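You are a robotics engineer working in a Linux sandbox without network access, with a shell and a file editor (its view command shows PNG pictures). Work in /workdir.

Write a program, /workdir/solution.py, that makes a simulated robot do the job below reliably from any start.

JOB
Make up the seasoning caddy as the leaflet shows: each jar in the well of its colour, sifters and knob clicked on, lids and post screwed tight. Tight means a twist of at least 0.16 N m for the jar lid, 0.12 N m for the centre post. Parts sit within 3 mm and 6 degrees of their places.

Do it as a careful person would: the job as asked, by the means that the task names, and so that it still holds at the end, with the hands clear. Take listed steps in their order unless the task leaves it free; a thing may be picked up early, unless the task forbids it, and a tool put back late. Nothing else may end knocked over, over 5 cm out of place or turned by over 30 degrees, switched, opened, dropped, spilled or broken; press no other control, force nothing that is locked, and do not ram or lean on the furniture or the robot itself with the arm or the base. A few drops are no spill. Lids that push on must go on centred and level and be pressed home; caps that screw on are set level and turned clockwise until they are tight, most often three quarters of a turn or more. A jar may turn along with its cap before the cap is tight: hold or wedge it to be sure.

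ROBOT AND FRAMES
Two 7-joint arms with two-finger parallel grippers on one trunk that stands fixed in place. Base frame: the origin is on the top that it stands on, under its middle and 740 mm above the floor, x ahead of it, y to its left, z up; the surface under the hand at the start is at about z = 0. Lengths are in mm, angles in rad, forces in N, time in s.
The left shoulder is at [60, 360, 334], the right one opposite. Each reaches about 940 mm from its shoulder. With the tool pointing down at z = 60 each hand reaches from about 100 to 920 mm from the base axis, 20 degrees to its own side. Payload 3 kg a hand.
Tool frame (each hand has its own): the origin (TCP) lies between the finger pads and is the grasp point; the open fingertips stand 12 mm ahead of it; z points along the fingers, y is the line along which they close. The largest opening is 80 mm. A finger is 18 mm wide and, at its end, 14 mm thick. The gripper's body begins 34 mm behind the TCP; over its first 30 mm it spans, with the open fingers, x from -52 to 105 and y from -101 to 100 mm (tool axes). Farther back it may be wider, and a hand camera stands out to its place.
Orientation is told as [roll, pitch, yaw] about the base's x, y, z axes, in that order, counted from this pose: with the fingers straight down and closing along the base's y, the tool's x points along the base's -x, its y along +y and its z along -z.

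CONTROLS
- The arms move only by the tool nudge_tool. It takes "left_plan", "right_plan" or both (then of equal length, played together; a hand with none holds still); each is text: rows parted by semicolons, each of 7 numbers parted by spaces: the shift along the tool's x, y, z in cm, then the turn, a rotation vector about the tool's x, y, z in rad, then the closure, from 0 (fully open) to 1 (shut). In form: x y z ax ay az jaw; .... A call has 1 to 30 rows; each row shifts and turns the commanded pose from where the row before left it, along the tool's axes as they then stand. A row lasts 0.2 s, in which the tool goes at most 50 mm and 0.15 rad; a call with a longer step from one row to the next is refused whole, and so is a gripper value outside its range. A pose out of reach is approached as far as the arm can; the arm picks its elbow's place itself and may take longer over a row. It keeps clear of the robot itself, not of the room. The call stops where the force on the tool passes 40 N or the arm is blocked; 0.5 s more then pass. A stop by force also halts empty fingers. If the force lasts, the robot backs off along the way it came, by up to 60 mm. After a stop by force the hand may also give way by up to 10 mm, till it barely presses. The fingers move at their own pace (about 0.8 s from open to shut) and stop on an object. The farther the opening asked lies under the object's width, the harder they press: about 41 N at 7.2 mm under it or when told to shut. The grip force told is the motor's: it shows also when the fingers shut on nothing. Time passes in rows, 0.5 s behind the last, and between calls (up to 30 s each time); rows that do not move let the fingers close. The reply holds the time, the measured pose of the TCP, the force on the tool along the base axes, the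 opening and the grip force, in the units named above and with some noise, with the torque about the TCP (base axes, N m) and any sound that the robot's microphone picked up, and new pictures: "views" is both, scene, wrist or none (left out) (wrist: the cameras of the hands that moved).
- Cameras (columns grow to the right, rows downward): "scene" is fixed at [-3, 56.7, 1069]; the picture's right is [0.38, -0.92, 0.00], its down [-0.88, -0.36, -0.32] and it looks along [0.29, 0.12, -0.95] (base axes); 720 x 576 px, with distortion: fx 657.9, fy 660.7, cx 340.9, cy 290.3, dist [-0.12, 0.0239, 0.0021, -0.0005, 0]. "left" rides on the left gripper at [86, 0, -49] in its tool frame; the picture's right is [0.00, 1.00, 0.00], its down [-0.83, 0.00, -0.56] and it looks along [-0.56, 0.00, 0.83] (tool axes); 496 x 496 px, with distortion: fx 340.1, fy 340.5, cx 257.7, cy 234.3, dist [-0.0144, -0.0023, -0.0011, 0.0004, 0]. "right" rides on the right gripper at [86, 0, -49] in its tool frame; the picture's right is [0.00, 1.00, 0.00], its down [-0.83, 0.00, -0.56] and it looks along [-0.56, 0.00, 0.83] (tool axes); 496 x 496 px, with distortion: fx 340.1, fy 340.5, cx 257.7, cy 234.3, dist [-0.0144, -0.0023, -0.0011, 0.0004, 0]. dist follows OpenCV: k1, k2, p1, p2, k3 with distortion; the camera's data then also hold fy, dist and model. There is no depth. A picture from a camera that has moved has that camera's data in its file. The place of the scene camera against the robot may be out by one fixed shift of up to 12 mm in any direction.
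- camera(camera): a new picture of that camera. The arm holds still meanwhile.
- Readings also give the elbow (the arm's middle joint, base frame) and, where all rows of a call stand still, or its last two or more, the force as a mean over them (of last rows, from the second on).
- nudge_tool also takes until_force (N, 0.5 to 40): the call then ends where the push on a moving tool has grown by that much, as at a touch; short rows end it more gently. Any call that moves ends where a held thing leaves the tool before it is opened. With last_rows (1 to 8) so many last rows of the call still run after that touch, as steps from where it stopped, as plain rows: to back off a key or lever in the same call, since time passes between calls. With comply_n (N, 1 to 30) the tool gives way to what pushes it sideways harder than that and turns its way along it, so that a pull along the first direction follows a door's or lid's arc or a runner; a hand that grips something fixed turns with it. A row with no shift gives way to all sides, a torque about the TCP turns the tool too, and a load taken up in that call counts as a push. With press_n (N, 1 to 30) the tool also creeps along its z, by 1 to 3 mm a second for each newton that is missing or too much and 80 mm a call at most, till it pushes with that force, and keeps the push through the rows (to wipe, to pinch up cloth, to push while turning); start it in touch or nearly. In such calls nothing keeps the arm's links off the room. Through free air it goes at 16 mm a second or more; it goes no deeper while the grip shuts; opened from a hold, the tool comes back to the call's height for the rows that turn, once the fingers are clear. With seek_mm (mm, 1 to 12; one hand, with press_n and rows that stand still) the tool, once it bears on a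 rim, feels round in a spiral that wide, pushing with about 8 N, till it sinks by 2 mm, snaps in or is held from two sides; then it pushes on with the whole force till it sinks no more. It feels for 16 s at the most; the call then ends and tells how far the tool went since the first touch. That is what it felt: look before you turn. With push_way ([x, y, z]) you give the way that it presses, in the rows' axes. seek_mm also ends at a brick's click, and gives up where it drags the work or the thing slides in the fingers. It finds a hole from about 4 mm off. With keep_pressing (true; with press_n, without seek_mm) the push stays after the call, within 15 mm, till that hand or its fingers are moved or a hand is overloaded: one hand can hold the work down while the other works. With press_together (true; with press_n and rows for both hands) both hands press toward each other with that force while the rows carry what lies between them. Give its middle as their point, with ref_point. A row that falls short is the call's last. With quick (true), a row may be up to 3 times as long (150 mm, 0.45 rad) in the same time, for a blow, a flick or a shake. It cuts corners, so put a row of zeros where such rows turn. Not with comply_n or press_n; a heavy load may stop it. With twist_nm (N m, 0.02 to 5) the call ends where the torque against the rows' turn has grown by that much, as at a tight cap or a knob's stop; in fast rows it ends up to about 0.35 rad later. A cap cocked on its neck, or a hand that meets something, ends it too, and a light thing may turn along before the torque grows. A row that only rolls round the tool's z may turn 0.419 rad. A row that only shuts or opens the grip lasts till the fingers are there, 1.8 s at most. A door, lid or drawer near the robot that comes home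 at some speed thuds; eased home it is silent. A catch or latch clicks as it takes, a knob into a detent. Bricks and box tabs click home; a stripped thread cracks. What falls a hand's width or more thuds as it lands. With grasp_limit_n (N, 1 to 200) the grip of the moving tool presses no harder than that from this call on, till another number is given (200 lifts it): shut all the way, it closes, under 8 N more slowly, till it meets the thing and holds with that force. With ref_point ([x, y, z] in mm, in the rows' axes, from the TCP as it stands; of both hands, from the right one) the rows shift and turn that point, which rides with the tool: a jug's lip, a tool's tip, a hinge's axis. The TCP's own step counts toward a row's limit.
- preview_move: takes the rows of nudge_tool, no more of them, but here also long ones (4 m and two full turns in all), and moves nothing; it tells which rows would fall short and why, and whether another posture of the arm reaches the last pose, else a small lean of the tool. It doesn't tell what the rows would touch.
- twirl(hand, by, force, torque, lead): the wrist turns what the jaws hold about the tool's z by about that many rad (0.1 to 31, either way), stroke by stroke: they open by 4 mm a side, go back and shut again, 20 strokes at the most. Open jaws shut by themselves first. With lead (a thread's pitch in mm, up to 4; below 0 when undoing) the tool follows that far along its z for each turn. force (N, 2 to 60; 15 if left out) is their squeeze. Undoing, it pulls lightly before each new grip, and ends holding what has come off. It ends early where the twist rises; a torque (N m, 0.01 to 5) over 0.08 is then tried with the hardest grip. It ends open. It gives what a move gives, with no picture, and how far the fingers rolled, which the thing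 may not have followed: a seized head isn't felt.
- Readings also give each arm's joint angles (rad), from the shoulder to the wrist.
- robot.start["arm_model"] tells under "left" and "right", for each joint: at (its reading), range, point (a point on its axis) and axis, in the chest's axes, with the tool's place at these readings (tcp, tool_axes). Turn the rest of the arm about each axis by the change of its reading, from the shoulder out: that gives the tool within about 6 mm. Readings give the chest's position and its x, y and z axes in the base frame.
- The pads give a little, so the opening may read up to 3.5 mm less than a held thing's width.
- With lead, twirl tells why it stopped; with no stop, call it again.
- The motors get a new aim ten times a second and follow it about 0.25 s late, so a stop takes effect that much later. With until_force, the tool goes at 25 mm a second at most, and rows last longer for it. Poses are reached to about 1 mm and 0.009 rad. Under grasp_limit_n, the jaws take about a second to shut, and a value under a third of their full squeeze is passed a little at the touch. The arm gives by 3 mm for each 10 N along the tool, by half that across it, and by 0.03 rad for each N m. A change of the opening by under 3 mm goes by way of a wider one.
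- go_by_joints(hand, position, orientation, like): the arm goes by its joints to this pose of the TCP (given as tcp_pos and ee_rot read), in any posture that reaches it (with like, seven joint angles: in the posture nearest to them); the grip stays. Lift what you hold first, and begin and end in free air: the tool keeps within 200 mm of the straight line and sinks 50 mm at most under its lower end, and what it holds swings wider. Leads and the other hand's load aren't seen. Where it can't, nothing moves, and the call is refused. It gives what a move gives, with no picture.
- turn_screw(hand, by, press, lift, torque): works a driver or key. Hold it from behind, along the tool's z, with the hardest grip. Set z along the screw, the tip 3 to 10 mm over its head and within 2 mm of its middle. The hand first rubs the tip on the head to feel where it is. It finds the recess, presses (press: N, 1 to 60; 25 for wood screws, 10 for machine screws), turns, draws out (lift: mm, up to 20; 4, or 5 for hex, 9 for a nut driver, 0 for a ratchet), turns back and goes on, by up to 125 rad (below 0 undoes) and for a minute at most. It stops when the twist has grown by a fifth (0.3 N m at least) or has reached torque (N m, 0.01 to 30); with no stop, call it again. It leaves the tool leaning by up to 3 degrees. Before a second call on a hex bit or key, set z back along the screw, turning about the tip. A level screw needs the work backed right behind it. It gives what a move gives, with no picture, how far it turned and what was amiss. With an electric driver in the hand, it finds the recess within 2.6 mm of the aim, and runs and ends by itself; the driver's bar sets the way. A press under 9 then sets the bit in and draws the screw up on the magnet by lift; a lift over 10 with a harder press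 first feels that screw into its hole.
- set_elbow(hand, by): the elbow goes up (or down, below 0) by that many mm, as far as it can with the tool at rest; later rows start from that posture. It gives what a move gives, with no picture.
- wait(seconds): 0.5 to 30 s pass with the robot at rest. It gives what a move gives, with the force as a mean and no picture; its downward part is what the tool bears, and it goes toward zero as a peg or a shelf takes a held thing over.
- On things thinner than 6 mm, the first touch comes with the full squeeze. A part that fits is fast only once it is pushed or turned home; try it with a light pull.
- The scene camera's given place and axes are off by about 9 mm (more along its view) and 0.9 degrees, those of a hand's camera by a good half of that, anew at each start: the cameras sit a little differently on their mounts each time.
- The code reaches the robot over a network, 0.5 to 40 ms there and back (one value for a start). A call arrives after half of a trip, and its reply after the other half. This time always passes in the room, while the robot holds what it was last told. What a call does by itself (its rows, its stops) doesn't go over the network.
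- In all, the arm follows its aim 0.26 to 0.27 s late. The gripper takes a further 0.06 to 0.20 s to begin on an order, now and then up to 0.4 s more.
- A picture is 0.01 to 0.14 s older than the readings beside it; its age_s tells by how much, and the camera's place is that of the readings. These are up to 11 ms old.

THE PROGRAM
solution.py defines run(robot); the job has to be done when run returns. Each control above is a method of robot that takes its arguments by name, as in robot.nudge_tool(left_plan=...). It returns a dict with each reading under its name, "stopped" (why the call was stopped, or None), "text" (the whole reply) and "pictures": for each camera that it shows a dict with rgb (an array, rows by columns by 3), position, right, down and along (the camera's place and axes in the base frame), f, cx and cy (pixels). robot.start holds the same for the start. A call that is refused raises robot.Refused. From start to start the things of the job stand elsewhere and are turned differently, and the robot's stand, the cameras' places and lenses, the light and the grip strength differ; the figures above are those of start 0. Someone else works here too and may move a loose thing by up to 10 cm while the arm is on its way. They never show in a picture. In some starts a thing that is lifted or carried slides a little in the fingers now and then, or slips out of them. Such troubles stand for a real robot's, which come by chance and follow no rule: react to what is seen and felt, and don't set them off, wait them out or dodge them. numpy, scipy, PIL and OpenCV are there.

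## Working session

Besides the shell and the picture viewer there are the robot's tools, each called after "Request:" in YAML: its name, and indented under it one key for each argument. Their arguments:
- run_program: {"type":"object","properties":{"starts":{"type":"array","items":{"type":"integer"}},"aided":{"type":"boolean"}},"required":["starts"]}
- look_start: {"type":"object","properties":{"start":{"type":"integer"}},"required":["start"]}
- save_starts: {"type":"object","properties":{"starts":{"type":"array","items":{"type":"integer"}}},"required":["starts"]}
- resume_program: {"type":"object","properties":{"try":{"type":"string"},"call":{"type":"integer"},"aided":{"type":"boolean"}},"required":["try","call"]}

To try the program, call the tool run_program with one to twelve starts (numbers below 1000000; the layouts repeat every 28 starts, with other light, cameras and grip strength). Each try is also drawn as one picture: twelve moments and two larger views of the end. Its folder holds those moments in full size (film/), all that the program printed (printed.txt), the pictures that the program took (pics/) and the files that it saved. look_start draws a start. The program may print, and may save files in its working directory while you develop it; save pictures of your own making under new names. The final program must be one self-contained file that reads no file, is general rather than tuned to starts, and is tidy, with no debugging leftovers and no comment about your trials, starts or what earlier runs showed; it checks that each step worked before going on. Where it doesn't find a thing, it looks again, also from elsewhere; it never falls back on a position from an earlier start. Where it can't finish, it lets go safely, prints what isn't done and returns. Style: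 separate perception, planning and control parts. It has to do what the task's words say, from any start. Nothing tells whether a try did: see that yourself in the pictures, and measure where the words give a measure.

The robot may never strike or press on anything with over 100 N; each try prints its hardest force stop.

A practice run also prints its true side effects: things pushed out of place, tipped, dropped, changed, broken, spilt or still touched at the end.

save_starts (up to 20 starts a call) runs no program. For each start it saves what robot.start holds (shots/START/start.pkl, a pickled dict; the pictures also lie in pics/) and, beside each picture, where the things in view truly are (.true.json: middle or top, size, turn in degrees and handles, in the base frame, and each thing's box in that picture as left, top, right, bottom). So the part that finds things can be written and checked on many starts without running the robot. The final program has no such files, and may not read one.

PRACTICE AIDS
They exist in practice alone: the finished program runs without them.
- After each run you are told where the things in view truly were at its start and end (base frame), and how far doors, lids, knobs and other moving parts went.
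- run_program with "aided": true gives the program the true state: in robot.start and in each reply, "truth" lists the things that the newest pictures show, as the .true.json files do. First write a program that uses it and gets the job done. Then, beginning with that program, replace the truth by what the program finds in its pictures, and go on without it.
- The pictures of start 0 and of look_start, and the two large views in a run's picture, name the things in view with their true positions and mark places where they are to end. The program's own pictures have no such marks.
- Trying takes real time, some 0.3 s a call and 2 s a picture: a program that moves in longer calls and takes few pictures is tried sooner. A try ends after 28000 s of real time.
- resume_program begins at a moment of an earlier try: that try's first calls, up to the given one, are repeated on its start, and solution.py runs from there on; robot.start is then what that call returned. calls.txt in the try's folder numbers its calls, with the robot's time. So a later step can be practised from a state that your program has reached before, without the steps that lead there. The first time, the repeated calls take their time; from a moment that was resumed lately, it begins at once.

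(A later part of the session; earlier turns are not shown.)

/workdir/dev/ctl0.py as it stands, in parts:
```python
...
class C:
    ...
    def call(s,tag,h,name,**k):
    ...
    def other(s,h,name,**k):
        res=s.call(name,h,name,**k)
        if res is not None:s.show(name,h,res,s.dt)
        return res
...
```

View /workdir/dev/m.jpg

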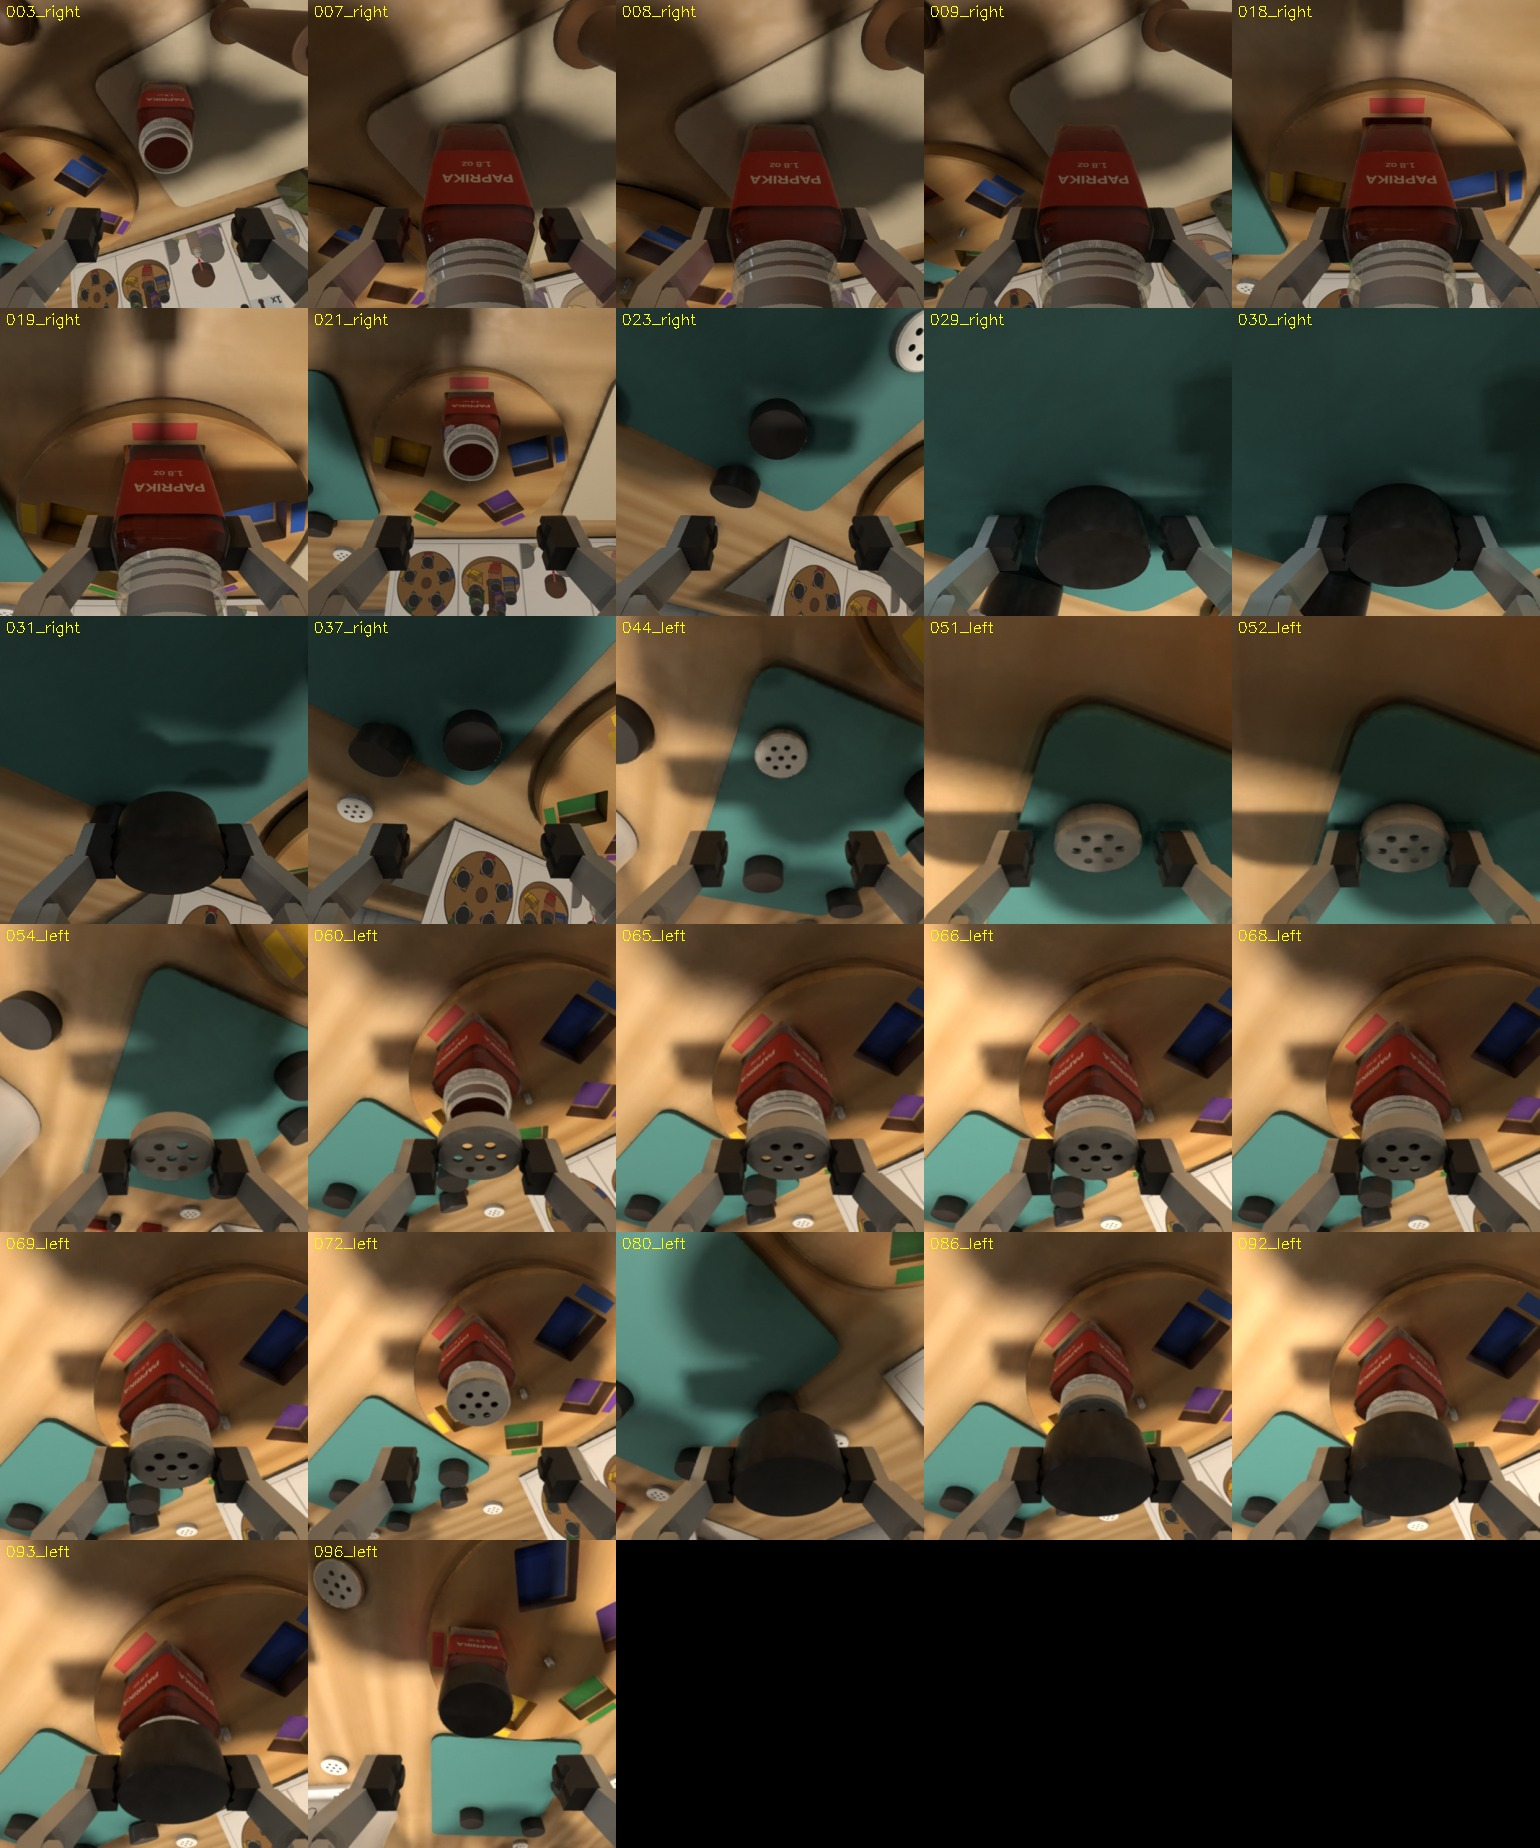

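```bash
cd /workdir; python3 - <<'E'
import pickle
L=pickle.load(open('runs/007_start19/log.pkl','rb'))
keys=set()
for i,(t,n,k,r) in enumerate(L):
    new=set(r)-keys;keys|=set(r)
    if new and i>0: print(i+1,t,{a:r[a] for a in new})
    if t in('press15',) or n=='twirl': print(i+1,t,'\n'.join(l for l in r['text'].split('\n') if not l.startswith(('right','chest'))))
    if t in('down',): print(i+1,r['stopped'])
print(keys)
E
grep "TRUTH.*sifter" runs/007_start19/printed.txt | cut -c1-170; grep -n -i "sound\|click" runs/007_start19/*.txt | head; sed -n 52,66p runs/007_start19/calls.txt
```

```text
2 move {"right joints allow a turn about the tool's z of": [0.873, -4.712]}
3 move {'left_mean force': [0.0, -0.23, 0.32], 'right_mean force': [0.04, 0.76, -0.07]}
6 pic {'taken': ''}
16 down {'stopped in row 7 (right hand)': "the force on the tool changed by as much as was asked; the commanded pose now lies on the row's line, as far along as the tool got"}
16 stopped in row 7 (right hand): the force on the tool changed by as much as was asked; the commanded pose now lies on the row's line, as far along as the tool got
30 move {'stopped in row 10 (right hand)': "the force on the tool changed by as much as was asked; the commanded pose now lies on the row's line, as far along as the tool got"}
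42 touch {'stopped in row 6 (left hand)': "the force on the tool changed by as much as was asked; the commanded pose now lies on the row's line, as far along as the tool got"}
56 down {'stopped in row 4 (left hand)': "the force on the tool changed by as much as was asked; the commanded pose now lies on the row's line, as far along as the tool got", 'heard': 'snap'}
56 stopped in row 4 (left hand): the force on the tool changed by as much as was asked; the commanded pose now lies on the row's line, as far along as the tool got
57 press15 time: 69.5
left_tcp_pos: [239.2, 10.1, 112.6]
left_ee_rot: [0.0, -0.005, -0.801]
left_contact_force: [-0.7, -0.2, 13.7]
left_mean force: [-0.87, 0.65, 14.18]
left_torque: [0.03, -0.02, 0.0]
left_opening: 37.5
left_gripper_force: 40.0
left_joint angles: [0.618, 0.024, 0.473, 2.752, -0.037, 0.363, 0.323]
left_elbow: [108.0, 281.5, 647.5]
left joints allow a turn about the tool's z of: [4.014, -1.745]
62 move {'stops so far': '1, the hardest at 40 N'}
78 down {'stopped in row 9 (left hand)': "the force on the tool changed by as much as was asked; the commanded pose now lies on the row's line, as far along as the tool got"}
78 stopped in row 9 (left hand): the force on the tool changed by as much as was asked; the commanded pose now lies on the row's line, as far along as the tool got
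79 twirl {'fingers rolled': 7.871, 'strokes': 5}
79 twirl time: 133.9
left_tcp_pos: [238.1, 9.8, 106.2]
left_ee_rot: [0.012, -0.003, -1.471]
left_contact_force: [0.3, -0.9, 0.4]
left_mean force: [-0.06, 0.01, -0.14]
left_torque: [-0.02, 0.02, 0.02]
left_opening: 70.3
left_gripper_force: 0.1
left_joint angles: [0.553, 0.051, 0.529, 2.754, -0.106, 0.339, -0.291]
left_elbow: [112.1, 278.3, 649.0]
stops so far: 1, the hardest at 40 N
fingers rolled: 7.871
strokes: 5
stopped: the twist at the wrist rose to the torque asked for
{"left joints allow a turn about the tool's z of", 'right_joint angles', 'heard', 'chest axes', 'strokes', 'left_gripper_force', 'taken', 'right_mean force', 'stopped in row 9 (left hand)', 'left_joint angles', 'pictures', 'left_contact_force', 'truth', 'fingers rolled', "right joints allow a turn about the tool's z of", 'stopped', 'right_opening', 'text', 'stopped in row 10 (right hand)', 'right_tcp_pos', 'left_elbow', 'stopped in row 7 (right hand)', 'chest position', 'stopped in row 4 (left hand)', 'left_torque', 'left_mean force', 'right_torque', 'right_ee_rot', 'right_gripper_force', 'right_elbow', 'right_contact_force', 'stops so far', 'stopped in row 6 (left hand)', 'left_opening', 'left_tcp_pos', 'left_ee_rot', 'time'}
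   TRUTH {'name': 'sifter', 'centre': [118.0, 53.0, 5.0], 'size': [39.0, 39.0, 9.0], 'yaw': 106.0, 'tilt': 0, 'foot_top_z': [0.0, 9.0]}
   TRUTH {'name': 'sifter', 'centre': [50.0, -211.0, 5.0], 'size': [39.0, 39.0, 9.0], 'yaw': 174.0, 'tilt': 0, 'foot_top_z': [0.0, 9.0]}
   TRUTH {'name': 'sifter', 'centre': [521.0, -217.0, 5.0], 'size': [39.0, 39.0, 9.0], 'yaw': -115.0, 'tilt': 0, 'foot_top_z': [0.0, 9.0]}
   TRUTH {'name': 'sifter', 'centre': [239.0, 10.0, 103.0], 'size': [39.0, 39.0, 9.0], 'yaw': 109.0, 'tilt': 0, 'foot_top_z': [99.0, 108.0]}
   TRUTH {'name': 'sifter', 'centre': [414.0, -500.0, 5.0], 'size': [39.0, 39.0, 9.0], 'yaw': -98.0, 'tilt': 0, 'foot_top_z': [0.0, 9.0]}
52 64.3 s nudge_tool
53 65.2 s nudge_tool
54 66.2 s nudge_tool
55 66.2 s camera
56 67.5 s nudge_tool
57 69.5 s nudge_tool
58 71.4 s nudge_tool
59 72.9 s nudge_tool
60 74.2 s nudge_tool
61 75.8 s nudge_tool
62 77.2 s nudge_tool
63 78.1 s nudge_tool
64 79.0 s nudge_tool
65 80.0 s nudge_tool
66 81.4 s nudge_tool
```

```bash
cd /workdir; cat > solution.py <<'E'
import sys;sys.path.insert(0,'/workdir/dev')
from ctl0 import *
import os
def run(robot):
    t=time.time();print('T0',t%10000,os.cpu_count())
    c=C(robot)
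    for i in range(3):
        c.other('left','wait',seconds=4)
    t1=time.time();c.call('p','left','camera',camera='left');c.call('p','left','camera',camera='right');print('pics',time.time()-t1)
    print('T1',time.time()%10000)
E
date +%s | tail -c5
```

```text
8368
```

Request:
run_program:
  starts: [1,2,3,4,5,6]
  aided: true

```text
start 1: the program ran to its end; ended at 14 s after 5 calls; force stops 0; side effects: none; picture: runs/008_start1/film.png
truly, at the start (base frame, mm): caddy base middle [310.0, 510.0, 20.0], turned -90.0 degrees; paprika jar middle [65.0, 784.0, 48.0], turned 139.0 degrees; turmeric jar middle [500.0, 960.0, 48.0], turned 163.0 degrees; oregano jar middle [252.0, 772.0, 56.0], turned -137.0 degrees; garlic jar middle [90.0, 686.0, 48.0], turned 85.0 degrees; pepper jar middle [213.0, 899.0, 56.0], turned 102.0 degrees; sifter middle [134.0, 524.0, 5.0], turned -81.0 degrees; jar lid middle [223.0, 0.0, 11.0], turned -177.0 degrees; sifter middle [305.0, 47.0, 10.0], turned 131.0 degrees; jar lid middle [209.0, 103.0, 19.0], turned -5.0 degrees; sifter middle [350.0, 116.0, 13.0], turned 69.0 degrees; jar lid middle [433.0, 123.0, 15.0], turned -54.0 degrees; sifter middle [375.0, 357.0, 13.0], turned -90.0 degrees; jar lid middle [115.0, 223.0, 11.0], turned 73.0 degrees; jar lid middle [243.0, 324.0, 19.0], turned -148.0 degrees; centre post middle [232.0, 664.0, 77.0], turned -174.0 degrees
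truly, at the end (base frame, mm): caddy base middle [310.0, 510.0, 20.0], turned -90.0 degrees; paprika jar middle [65.0, 784.0, 48.0], turned 139.0 degrees; turmeric jar middle [500.0, 960.0, 48.0], turned 163.0 degrees; oregano jar middle [252.0, 772.0, 56.0], turned -137.0 degrees; garlic jar middle [90.0, 686.0, 48.0], turned 85.0 degrees; pepper jar middle [213.0, 899.0, 56.0], turned 102.0 degrees; sifter middle [134.0, 524.0, 5.0], turned -81.0 degrees; jar lid middle [223.0, 0.0, 11.0], turned -177.0 degrees; sifter middle [305.0, 47.0, 10.0], turned 131.0 degrees; jar lid middle [209.0, 103.0, 19.0], turned -5.0 degrees; sifter middle [350.0, 116.0, 13.0], turned 69.0 degrees; jar lid middle [433.0, 123.0, 15.0], turned -54.0 degrees; sifter middle [375.0, 357.0, 13.0], turned -90.0 degrees; jar lid middle [115.0, 223.0, 11.0], turned 73.0 degrees; jar lid middle [243.0, 324.0, 19.0], turned -148.0 degrees; centre post middle [232.0, 664.0, 77.0], turned -174.0 degrees
T0 8398.759919404984 2
[wait] t=4.6 real=3.6 left p=[ 68.7 779.8 314.2] e=[0. 0. 0.] err=[ 0.3  0.  -0.1] [0. 0. 0.] F=[-0.5, -0.7, -0.3] T=[0.04, -0.02, -0.04] op=79.9 gf=0.0 q=[-1.557 -0.367  0.007  2.506  0.002  1.002 -1.552] stopped=None
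[wait] t=9.1 real=3.1 left p=[ 68.7 779.8 314.2] e=[0. 0. 0.] err=[ 0.3  0.  -0.1] [0. 0. 0.] F=[-0.7, 0.0, -0.1] T=[-0.01, -0.01, -0.03] op=79.9 gf=0.0 q=[-1.557 -0.367  0.007  2.506  0.002  1.002 -1.552] stopped=None
[wait] t=13.7 real=3.8 left p=[ 68.7 779.8 314.2] e=[0. 0. 0.] err=[ 0.3  0.  -0.1] [0. 0. 0.] F=[-0.3, -0.1, 0.0] T=[0.05, -0.02, -0.01] op=79.9 gf=0.0 q=[-1.557 -0.367  0.007  2.506  0.002  1.002 -1.552] stopped=None
pics 3.4374051094055176
T1 8412.728592395782

start 2: the program ran to its end; ended at 14 s after 5 calls; force stops 0; side effects: none; picture: runs/008_start2/film.png
truly, at the start (base frame, mm): caddy base middle [310.0, 210.0, 20.0], turned -90.0 degrees; paprika jar middle [115.0, 226.0, 48.0], turned -168.0 degrees; turmeric jar middle [389.0, 623.0, 56.0], turned -30.0 degrees; pepper jar middle [423.0, 509.0, 56.0], turned -2.0 degrees; sifter middle [153.0, 22.0, 5.0], turned -16.0 degrees; jar lid middle [283.0, -304.0, 11.0], turned 28.0 degrees; sifter middle [236.0, 2.0, 13.0], turned -149.0 degrees; jar lid middle [222.0, -75.0, 19.0], turned -177.0 degrees; sifter middle [111.0, -81.0, 5.0], turned -168.0 degrees; jar lid middle [296.0, -171.0, 19.0], turned -87.0 degrees; sifter middle [413.0, -185.0, 13.0], turned -130.0 degrees; jar lid middle [134.0, -259.0, 11.0], turned -175.0 degrees; sifter middle [41.0, -130.0, 5.0], turned 78.0 degrees; jar lid middle [381.0, 11.0, 19.0], turned 24.0 degrees; centre post middle [320.0, 647.0, 77.0], turned -164.0 degrees; carrying knob middle [342.0, 468.0, 23.0], turned -104.0 degrees
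truly, at the end (base frame, mm): caddy base middle [310.0, 210.0, 20.0], turned -90.0 degrees; paprika jar middle [115.0, 226.0, 48.0], turned -168.0 degrees; turmeric jar middle [389.0, 623.0, 56.0], turned -30.0 degrees; pepper jar middle [423.0, 509.0, 56.0], turned -2.0 degrees; sifter middle [153.0, 22.0, 5.0], turned -16.0 degrees; jar lid middle [283.0, -304.0, 11.0], turned 28.0 degrees; sifter middle [236.0, 2.0, 13.0], turned -149.0 degrees; jar lid middle [222.0, -75.0, 19.0], turned -177.0 degrees; sifter middle [111.0, -81.0, 5.0], turned -168.0 degrees; jar lid middle [296.0, -171.0, 19.0], turned -87.0 degrees; sifter middle [413.0, -185.0, 13.0], turned -130.0 degrees; jar lid middle [134.0, -259.0, 11.0], turned -175.0 degrees; sifter middle [41.0, -130.0, 5.0], turned 78.0 degrees; jar lid middle [381.0, 11.0, 19.0], turned 24.0 degrees; centre post middle [320.0, 647.0, 77.0], turned -164.0 degrees; carrying knob middle [342.0, 468.0, 23.0], turned -104.0 degrees
T0 8397.224848747253 2
[wait] t=4.6 real=3.9 left p=[355.9 516.8 298.3] e=[0. 0. 0.] err=[ 0.2 -0.1  0.1] [0. 0. 0.] F=[-0.2, -0.1, 0.0] T=[-0.02, -0.04, 0.02] op=79.9 gf=0.1 q=[-0.538 -0.644  0.051  2.766  0.035  1.019 -0.515] stopped=None head pan, tilt: [0.351, 1.175]
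[wait] t=9.1 real=3.4 left p=[355.9 516.8 298.3] e=[0. 0. 0.] err=[ 0.2 -0.1  0.1] [0. 0. 0.] F=[-0.2, 0.2, -0.1] T=[0.02, 0.0, 0.0] op=79.9 gf=0.0 q=[-0.538 -0.644  0.051  2.766  0.035  1.019 -0.515] stopped=None head pan, tilt: [0.351, 1.175]
[wait] t=13.7 real=3.9 left p=[355.9 516.8 298.2] e=[0. 0. 0.] err=[ 0.2 -0.1  0. ] [0. 0. 0.] F=[0.0, 0.6, -1.0] T=[0.02, -0.02, 0.01] op=79.9 gf=0.1 q=[-0.538 -0.644  0.051  2.766  0.035  1.019 -0.515] stopped=None head pan, tilt: [0.351, 1.175]
pics 2.8076682090759277
T1 8411.223124027252

start 3: the program ran to its end; ended at 14 s after 5 calls; force stops 0; side effects: none; picture: runs/008_start3/film.png
truly, at the start (base frame, mm): caddy base middle [310.0, 410.0, 20.0], turned -90.0 degrees; paprika jar middle [128.0, 682.0, 48.0], turned 179.0 degrees; turmeric jar middle [416.0, 828.0, 56.0], turned -161.0 degrees; oregano jar middle [475.0, 763.0, 22.0], turned 97.0 degrees; garlic jar middle [145.0, 589.0, 48.0], turned 56.0 degrees; pepper jar middle [318.0, 703.0, 56.0], turned -55.0 degrees; sifter middle [226.0, 186.0, 13.0], turned 35.0 degrees; jar lid middle [286.0, -98.0, 11.0], turned 58.0 degrees; sifter middle [105.0, 237.0, 5.0], turned 60.0 degrees; jar lid middle [432.0, 131.0, 15.0], turned -174.0 degrees; sifter middle [142.0, 40.0, 5.0], turned 148.0 degrees; jar lid middle [351.0, -7.0, 19.0], turned -111.0 degrees; sifter middle [421.0, 35.0, 12.0], turned 26.0 degrees; jar lid middle [121.0, 124.0, 11.0], turned -25.0 degrees; sifter middle [246.0, 75.0, 13.0], turned -66.0 degrees; jar lid middle [211.0, -38.0, 16.0], turned 175.0 degrees
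truly, at the end (base frame, mm): caddy base middle [310.0, 410.0, 20.0], turned -90.0 degrees; paprika jar middle [128.0, 682.0, 48.0], turned 179.0 degrees; turmeric jar middle [416.0, 828.0, 56.0], turned -161.0 degrees; oregano jar middle [475.0, 763.0, 22.0], turned 97.0 degrees; garlic jar middle [145.0, 589.0, 48.0], turned 56.0 degrees; pepper jar middle [318.0, 703.0, 56.0], turned -55.0 degrees; sifter middle [226.0, 186.0, 13.0], turned 35.0 degrees; jar lid middle [286.0, -98.0, 11.0], turned 58.0 degrees; sifter middle [105.0, 237.0, 5.0], turned 60.0 degrees; jar lid middle [432.0, 131.0, 15.0], turned -174.0 degrees; sifter middle [142.0, 40.0, 5.0], turned 148.0 degrees; jar lid middle [351.0, -7.0, 19.0], turned -111.0 degrees; sifter middle [421.0, 35.0, 12.0], turned 26.0 degrees; jar lid middle [121.0, 124.0, 11.0], turned -25.0 degrees; sifter middle [246.0, 75.0, 13.0], turned -66.0 degrees; jar lid middle [211.0, -38.0, 16.0], turned 175.0 degrees
T0 8423.29577922821 2
[wait] t=4.6 real=2.8 left p=[ 68.6 779.7 271.8] e=[0. 0. 0.] err=[ 0.3 -0.1 -0.1] [0. 0. 0.] F=[0.1, -0.2, 0.1] T=[-0.01, 0.01, 0.02] op=80.0 gf=0.2 q=[-1.559 -0.305  0.009  2.569  0.003  0.88  -1.552] stopped=None
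[wait] t=9.1 real=2.7 left p=[ 68.6 779.7 271.8] e=[0. 0. 0.] err=[ 0.3 -0.1 -0.1] [0. 0. 0.] F=[0.4, 0.6, 0.6] T=[0.02, 0.01, 0.02] op=80.0 gf=0.0 q=[-1.559 -0.305  0.009  2.569  0.003  0.88  -1.552] stopped=None
[wait] t=13.6 real=3.2 left p=[ 68.6 779.7 271.8] e=[0. 0. 0.] err=[ 0.3 -0.1 -0.1] [0. 0. 0.] F=[0.6, -0.7, -0.1] T=[0.0, 0.01, 0.02] op=80.0 gf=0.0 q=[-1.559 -0.305  0.009  2.569  0.003  0.88  -1.552] stopped=None
pics 2.263206720352173
T1 8434.373032808304

start 4: the program ran to its end; ended at 14 s after 5 calls; force stops 0; side effects: none; picture: runs/008_start4/film.png
truly, at the start (base frame, mm): caddy base middle [260.0, 460.0, 20.0], turned -90.0 degrees; paprika jar middle [269.0, 886.0, 56.0], turned 70.0 degrees; turmeric jar middle [238.0, 632.0, 56.0], turned 114.0 degrees; oregano jar middle [475.0, 798.0, 48.0], turned 112.0 degrees; garlic jar middle [265.0, 734.0, 56.0], turned -125.0 degrees; pepper jar middle [111.0, 642.0, 48.0], turned 177.0 degrees; sifter middle [81.0, 496.0, 5.0], turned -140.0 degrees; jar lid middle [-27.0, 223.0, 11.0], turned -16.0 degrees; sifter middle [270.0, 3.0, 11.0], turned 154.0 degrees; jar lid middle [329.0, 229.0, 19.0], turned 179.0 degrees; sifter middle [101.0, 208.0, 5.0], turned -177.0 degrees; jar lid middle [18.0, 100.0, 11.0], turned -158.0 degrees; sifter middle [458.0, 139.0, 5.0], turned -163.0 degrees; jar lid middle [146.0, -54.0, 11.0], turned -2.0 degrees; sifter middle [304.0, 96.0, 13.0], turned -99.0 degrees; jar lid middle [513.0, 215.0, 11.0], turned 0.0 degrees
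truly, at the end (base frame, mm): caddy base middle [260.0, 460.0, 20.0], turned -90.0 degrees; paprika jar middle [269.0, 886.0, 56.0], turned 70.0 degrees; turmeric jar middle [238.0, 632.0, 56.0], turned 114.0 degrees; oregano jar middle [475.0, 798.0, 48.0], turned 112.0 degrees; garlic jar middle [265.0, 734.0, 56.0], turned -125.0 degrees; pepper jar middle [111.0, 642.0, 48.0], turned 177.0 degrees; sifter middle [81.0, 496.0, 5.0], turned -140.0 degrees; jar lid middle [-27.0, 223.0, 11.0], turned -16.0 degrees; sifter middle [270.0, 3.0, 11.0], turned 154.0 degrees; jar lid middle [329.0, 229.0, 19.0], turned 179.0 degrees; sifter middle [101.0, 208.0, 5.0], turned -177.0 degrees; jar lid middle [18.0, 100.0, 11.0], turned -158.0 degrees; sifter middle [458.0, 139.0, 5.0], turned -163.0 degrees; jar lid middle [146.0, -54.0, 11.0], turned -2.0 degrees; sifter middle [304.0, 96.0, 13.0], turned -99.0 degrees; jar lid middle [513.0, 215.0, 11.0], turned 0.0 degrees
T0 8397.401648044586 2
[wait] t=4.6 real=3.7 left p=[ 68.6 779.7 333.8] e=[0. 0. 0.] err=[0. 0. 0.] [0. 0. 0.] F=[0.8, -0.4, 0.1] T=[0.01, -0.01, -0.01] op=79.9 gf=0.0 q=[-1.557 -0.387  0.007  2.473  0.003  1.056 -1.553] stopped=None head pan, tilt: [0.763, 1.066]
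[wait] t=9.2 real=3.2 left p=[ 68.6 779.7 333.8] e=[0. 0. 0.] err=[0. 0. 0.] [0. 0. 0.] F=[0.0, 0.4, -0.2] T=[-0.03, -0.02, 0.04] op=79.9 gf=0.1 q=[-1.557 -0.387  0.007  2.473  0.003  1.056 -1.553] stopped=None head pan, tilt: [0.763, 1.066]
[wait] t=13.7 real=4.0 left p=[ 68.6 779.7 333.8] e=[0. 0. 0.] err=[0. 0. 0.] [0. 0. 0.] F=[0.6, -0.4, 0.4] T=[0.02, 0.0, 0.01] op=79.9 gf=0.1 q=[-1.557 -0.387  0.007  2.473  0.003  1.056 -1.553] stopped=None head pan, tilt: [0.763, 1.066]
pics 2.780580520629883
T1 8411.076137542725

start 5: the program ran to its end; ended at 14 s after 5 calls; force stops 0; side effects: none; picture: runs/008_start5/film.png
truly, at the start (base frame, mm): caddy base middle [292.0, 308.0, 20.0], turned -88.0 degrees; paprika jar middle [100.0, 591.0, 48.0], turned -137.0 degrees; turmeric jar middle [413.0, 633.0, 56.0], turned 57.0 degrees; oregano jar middle [503.0, 705.0, 22.0], turned -78.0 degrees; garlic jar middle [147.0, 753.0, 48.0], turned 140.0 degrees; pepper jar middle [346.0, 503.0, 56.0], turned -118.0 degrees; sifter middle [80.0, 166.0, 5.0], turned -62.0 degrees; sifter middle [198.0, -119.0, 11.0], turned 24.0 degrees; jar lid middle [387.0, -35.0, 19.0], turned -163.0 degrees; sifter middle [404.0, -121.0, 13.0], turned 103.0 degrees; jar lid middle [192.0, -203.0, 11.0], turned 23.0 degrees; sifter middle [220.0, -32.0, 13.0], turned -8.0 degrees; jar lid middle [311.0, 39.0, 19.0], turned 115.0 degrees; sifter middle [395.0, -202.0, 5.0], turned 97.0 degrees; jar lid middle [403.0, 128.0, 19.0], turned 135.0 degrees; centre post middle [292.0, 724.0, 77.0], turned 66.0 degrees
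truly, at the end (base frame, mm): caddy base middle [292.0, 308.0, 20.0], turned -88.0 degrees; paprika jar middle [100.0, 591.0, 48.0], turned -137.0 degrees; turmeric jar middle [413.0, 633.0, 56.0], turned 57.0 degrees; oregano jar middle [503.0, 705.0, 22.0], turned -78.0 degrees; garlic jar middle [147.0, 753.0, 48.0], turned 140.0 degrees; pepper jar middle [346.0, 503.0, 56.0], turned -118.0 degrees; sifter middle [80.0, 166.0, 5.0], turned -62.0 degrees; sifter middle [198.0, -119.0, 11.0], turned 24.0 degrees; jar lid middle [387.0, -35.0, 19.0], turned -163.0 degrees; sifter middle [404.0, -121.0, 13.0], turned 103.0 degrees; jar lid middle [192.0, -203.0, 11.0], turned 23.0 degrees; sifter middle [220.0, -32.0, 13.0], turned -8.0 degrees; jar lid middle [311.0, 39.0, 19.0], turned 115.0 degrees; sifter middle [395.0, -202.0, 5.0], turned 97.0 degrees; jar lid middle [403.0, 128.0, 19.0], turned 135.0 degrees; centre post middle [292.0, 724.0, 77.0], turned 66.0 degrees
T0 8423.255781173706 2
[wait] t=4.6 real=3.4 left p=[192.4 758.3 268.8] e=[0. 0. 0.] err=[-0.1  0.   0. ] [0. 0. 0.] F=[0.3, 0.5, 0.1] T=[0.01, -0.04, -0.03] op=80.0 gf=0.0 q=[-1.141 -0.302 -0.108  2.573 -0.042  0.871 -1.218] stopped=None
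[wait] t=9.1 real=2.8 left p=[192.4 758.3 268.8] e=[0. 0. 0.] err=[-0.1  0.   0. ] [0. 0. 0.] F=[-0.2, -0.5, 0.3] T=[0.03, -0.04, 0.06] op=80.0 gf=0.0 q=[-1.141 -0.302 -0.108  2.573 -0.042  0.871 -1.218] stopped=None
[wait] t=13.6 real=3.4 left p=[192.5 758.3 268.8] e=[0. 0. 0.] err=[0. 0. 0.] [0. 0. 0.] F=[0.1, 1.1, -0.4] T=[0.01, -0.01, 0.0] op=80.0 gf=0.1 q=[-1.141 -0.302 -0.108  2.573 -0.042  0.871 -1.218] stopped=None
pics 2.659621238708496
T1 8435.512951612473

start 6: the program ran to its end; ended at 14 s after 5 calls; force stops 0; side effects: none; picture: runs/008_start6/film.png
truly, at the start (base frame, mm): caddy base middle [310.0, -90.0, 20.0], turned -90.0 degrees; turmeric jar middle [501.0, 163.0, 48.0], turned 26.0 degrees; garlic jar middle [100.0, 1.0, 48.0], turned 54.0 degrees; pepper jar middle [150.0, 74.0, 22.0], turned -103.0 degrees; sifter middle [281.0, -253.0, 13.0], turned 129.0 degrees; jar lid middle [215.0, -383.0, 19.0], turned 43.0 degrees; sifter middle [320.0, 71.0, 13.0], turned -135.0 degrees; jar lid middle [33.0, -487.0, 11.0], turned -91.0 degrees; sifter middle [317.0, -355.0, 13.0], turned -20.0 degrees; jar lid middle [146.0, -255.0, 11.0], turned 106.0 degrees; sifter middle [301.0, -439.0, 13.0], turned -172.0 degrees; jar lid middle [393.0, -598.0, 11.0], turned 126.0 degrees; sifter middle [423.0, -460.0, 11.0], turned 91.0 degrees; jar lid middle [393.0, -335.0, 19.0], turned -40.0 degrees; centre post middle [258.0, 61.0, 77.0], turned 20.0 degrees; carrying knob middle [218.0, 197.0, 23.0], turned -44.0 degrees
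truly, at the end (base frame, mm): caddy base middle [310.0, -90.0, 20.0], turned -90.0 degrees; turmeric jar middle [501.0, 163.0, 48.0], turned 26.0 degrees; garlic jar middle [100.0, 1.0, 48.0], turned 54.0 degrees; pepper jar middle [150.0, 74.0, 22.0], turned -103.0 degrees; sifter middle [281.0, -253.0, 13.0], turned 129.0 degrees; jar lid middle [215.0, -383.0, 19.0], turned 43.0 degrees; sifter middle [320.0, 71.0, 13.0], turned -135.0 degrees; jar lid middle [33.0, -487.0, 11.0], turned -91.0 degrees; sifter middle [317.0, -355.0, 13.0], turned -20.0 degrees; jar lid middle [146.0, -255.0, 11.0], turned 106.0 degrees; sifter middle [301.0, -439.0, 13.0], turned -172.0 degrees; jar lid middle [393.0, -598.0, 11.0], turned 126.0 degrees; sifter middle [423.0, -460.0, 11.0], turned 91.0 degrees; jar lid middle [393.0, -335.0, 19.0], turned -40.0 degrees; centre post middle [258.0, 61.0, 77.0], turned 20.0 degrees; carrying knob middle [218.0, 197.0, 23.0], turned -44.0 degrees
T0 8397.251221179962 2
[wait] t=4.6 real=3.3 left p=[545.1   3.  261.1] e=[0. 0. 0.] err=[0. 0. 0.] [0. 0. 0.] F=[0.6, -0.6, 0.2] T=[-0.02, -0.01, 0.03] op=80.2 gf=0.1 q=[ 0.569  0.234  0.07   1.953 -0.019  0.956  0.648] stopped=None
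[wait] t=9.1 real=3.4 left p=[545.1   3.  261.1] e=[0. 0. 0.] err=[0. 0. 0.] [0. 0. 0.] F=[-1.3, 0.2, 0.7] T=[0.01, -0.03, 0.0] op=80.2 gf=0.2 q=[ 0.569  0.234  0.07   1.953 -0.019  0.956  0.648] stopped=None
[wait] t=13.6 real=3.9 left p=[545.1   3.  261.1] e=[0. 0. 0.] err=[0. 0. 0.] [0. 0. 0.] F=[0.5, -0.2, -0.3] T=[0.0, 0.02, 0.04] op=80.2 gf=0.0 q=[ 0.569  0.234  0.07   1.953 -0.019  0.956  0.648] stopped=None
pics 2.47904896736145
T1 8410.396442890167
```

```bash
cd /workdir; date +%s | tail -c5; for d in $(ls -d runs/* | tail -6); do echo $d $(grep -E "^T[01]|^pics" $d/printed.txt) $(grep -o "real=[0-9.]*" $d/printed.txt); done
```

```text
8445
runs/008_start1 T0 8398.759919404984 2 pics 3.4374051094055176 T1 8412.728592395782 real=3.6 real=3.1 real=3.8
runs/008_start2 T0 8397.224848747253 2 pics 2.8076682090759277 T1 8411.223124027252 real=3.9 real=3.4 real=3.9
runs/008_start3 T0 8423.29577922821 2 pics 2.263206720352173 T1 8434.373032808304 real=2.8 real=2.7 real=3.2
runs/008_start4 T0 8397.401648044586 2 pics 2.780580520629883 T1 8411.076137542725 real=3.7 real=3.2 real=4.0
runs/008_start5 T0 8423.255781173706 2 pics 2.659621238708496 T1 8435.512951612473 real=3.4 real=2.8 real=3.4
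runs/008_start6 T0 8397.251221179962 2 pics 2.47904896736145 T1 8410.396442890167 real=3.3 real=3.4 real=3.9
```

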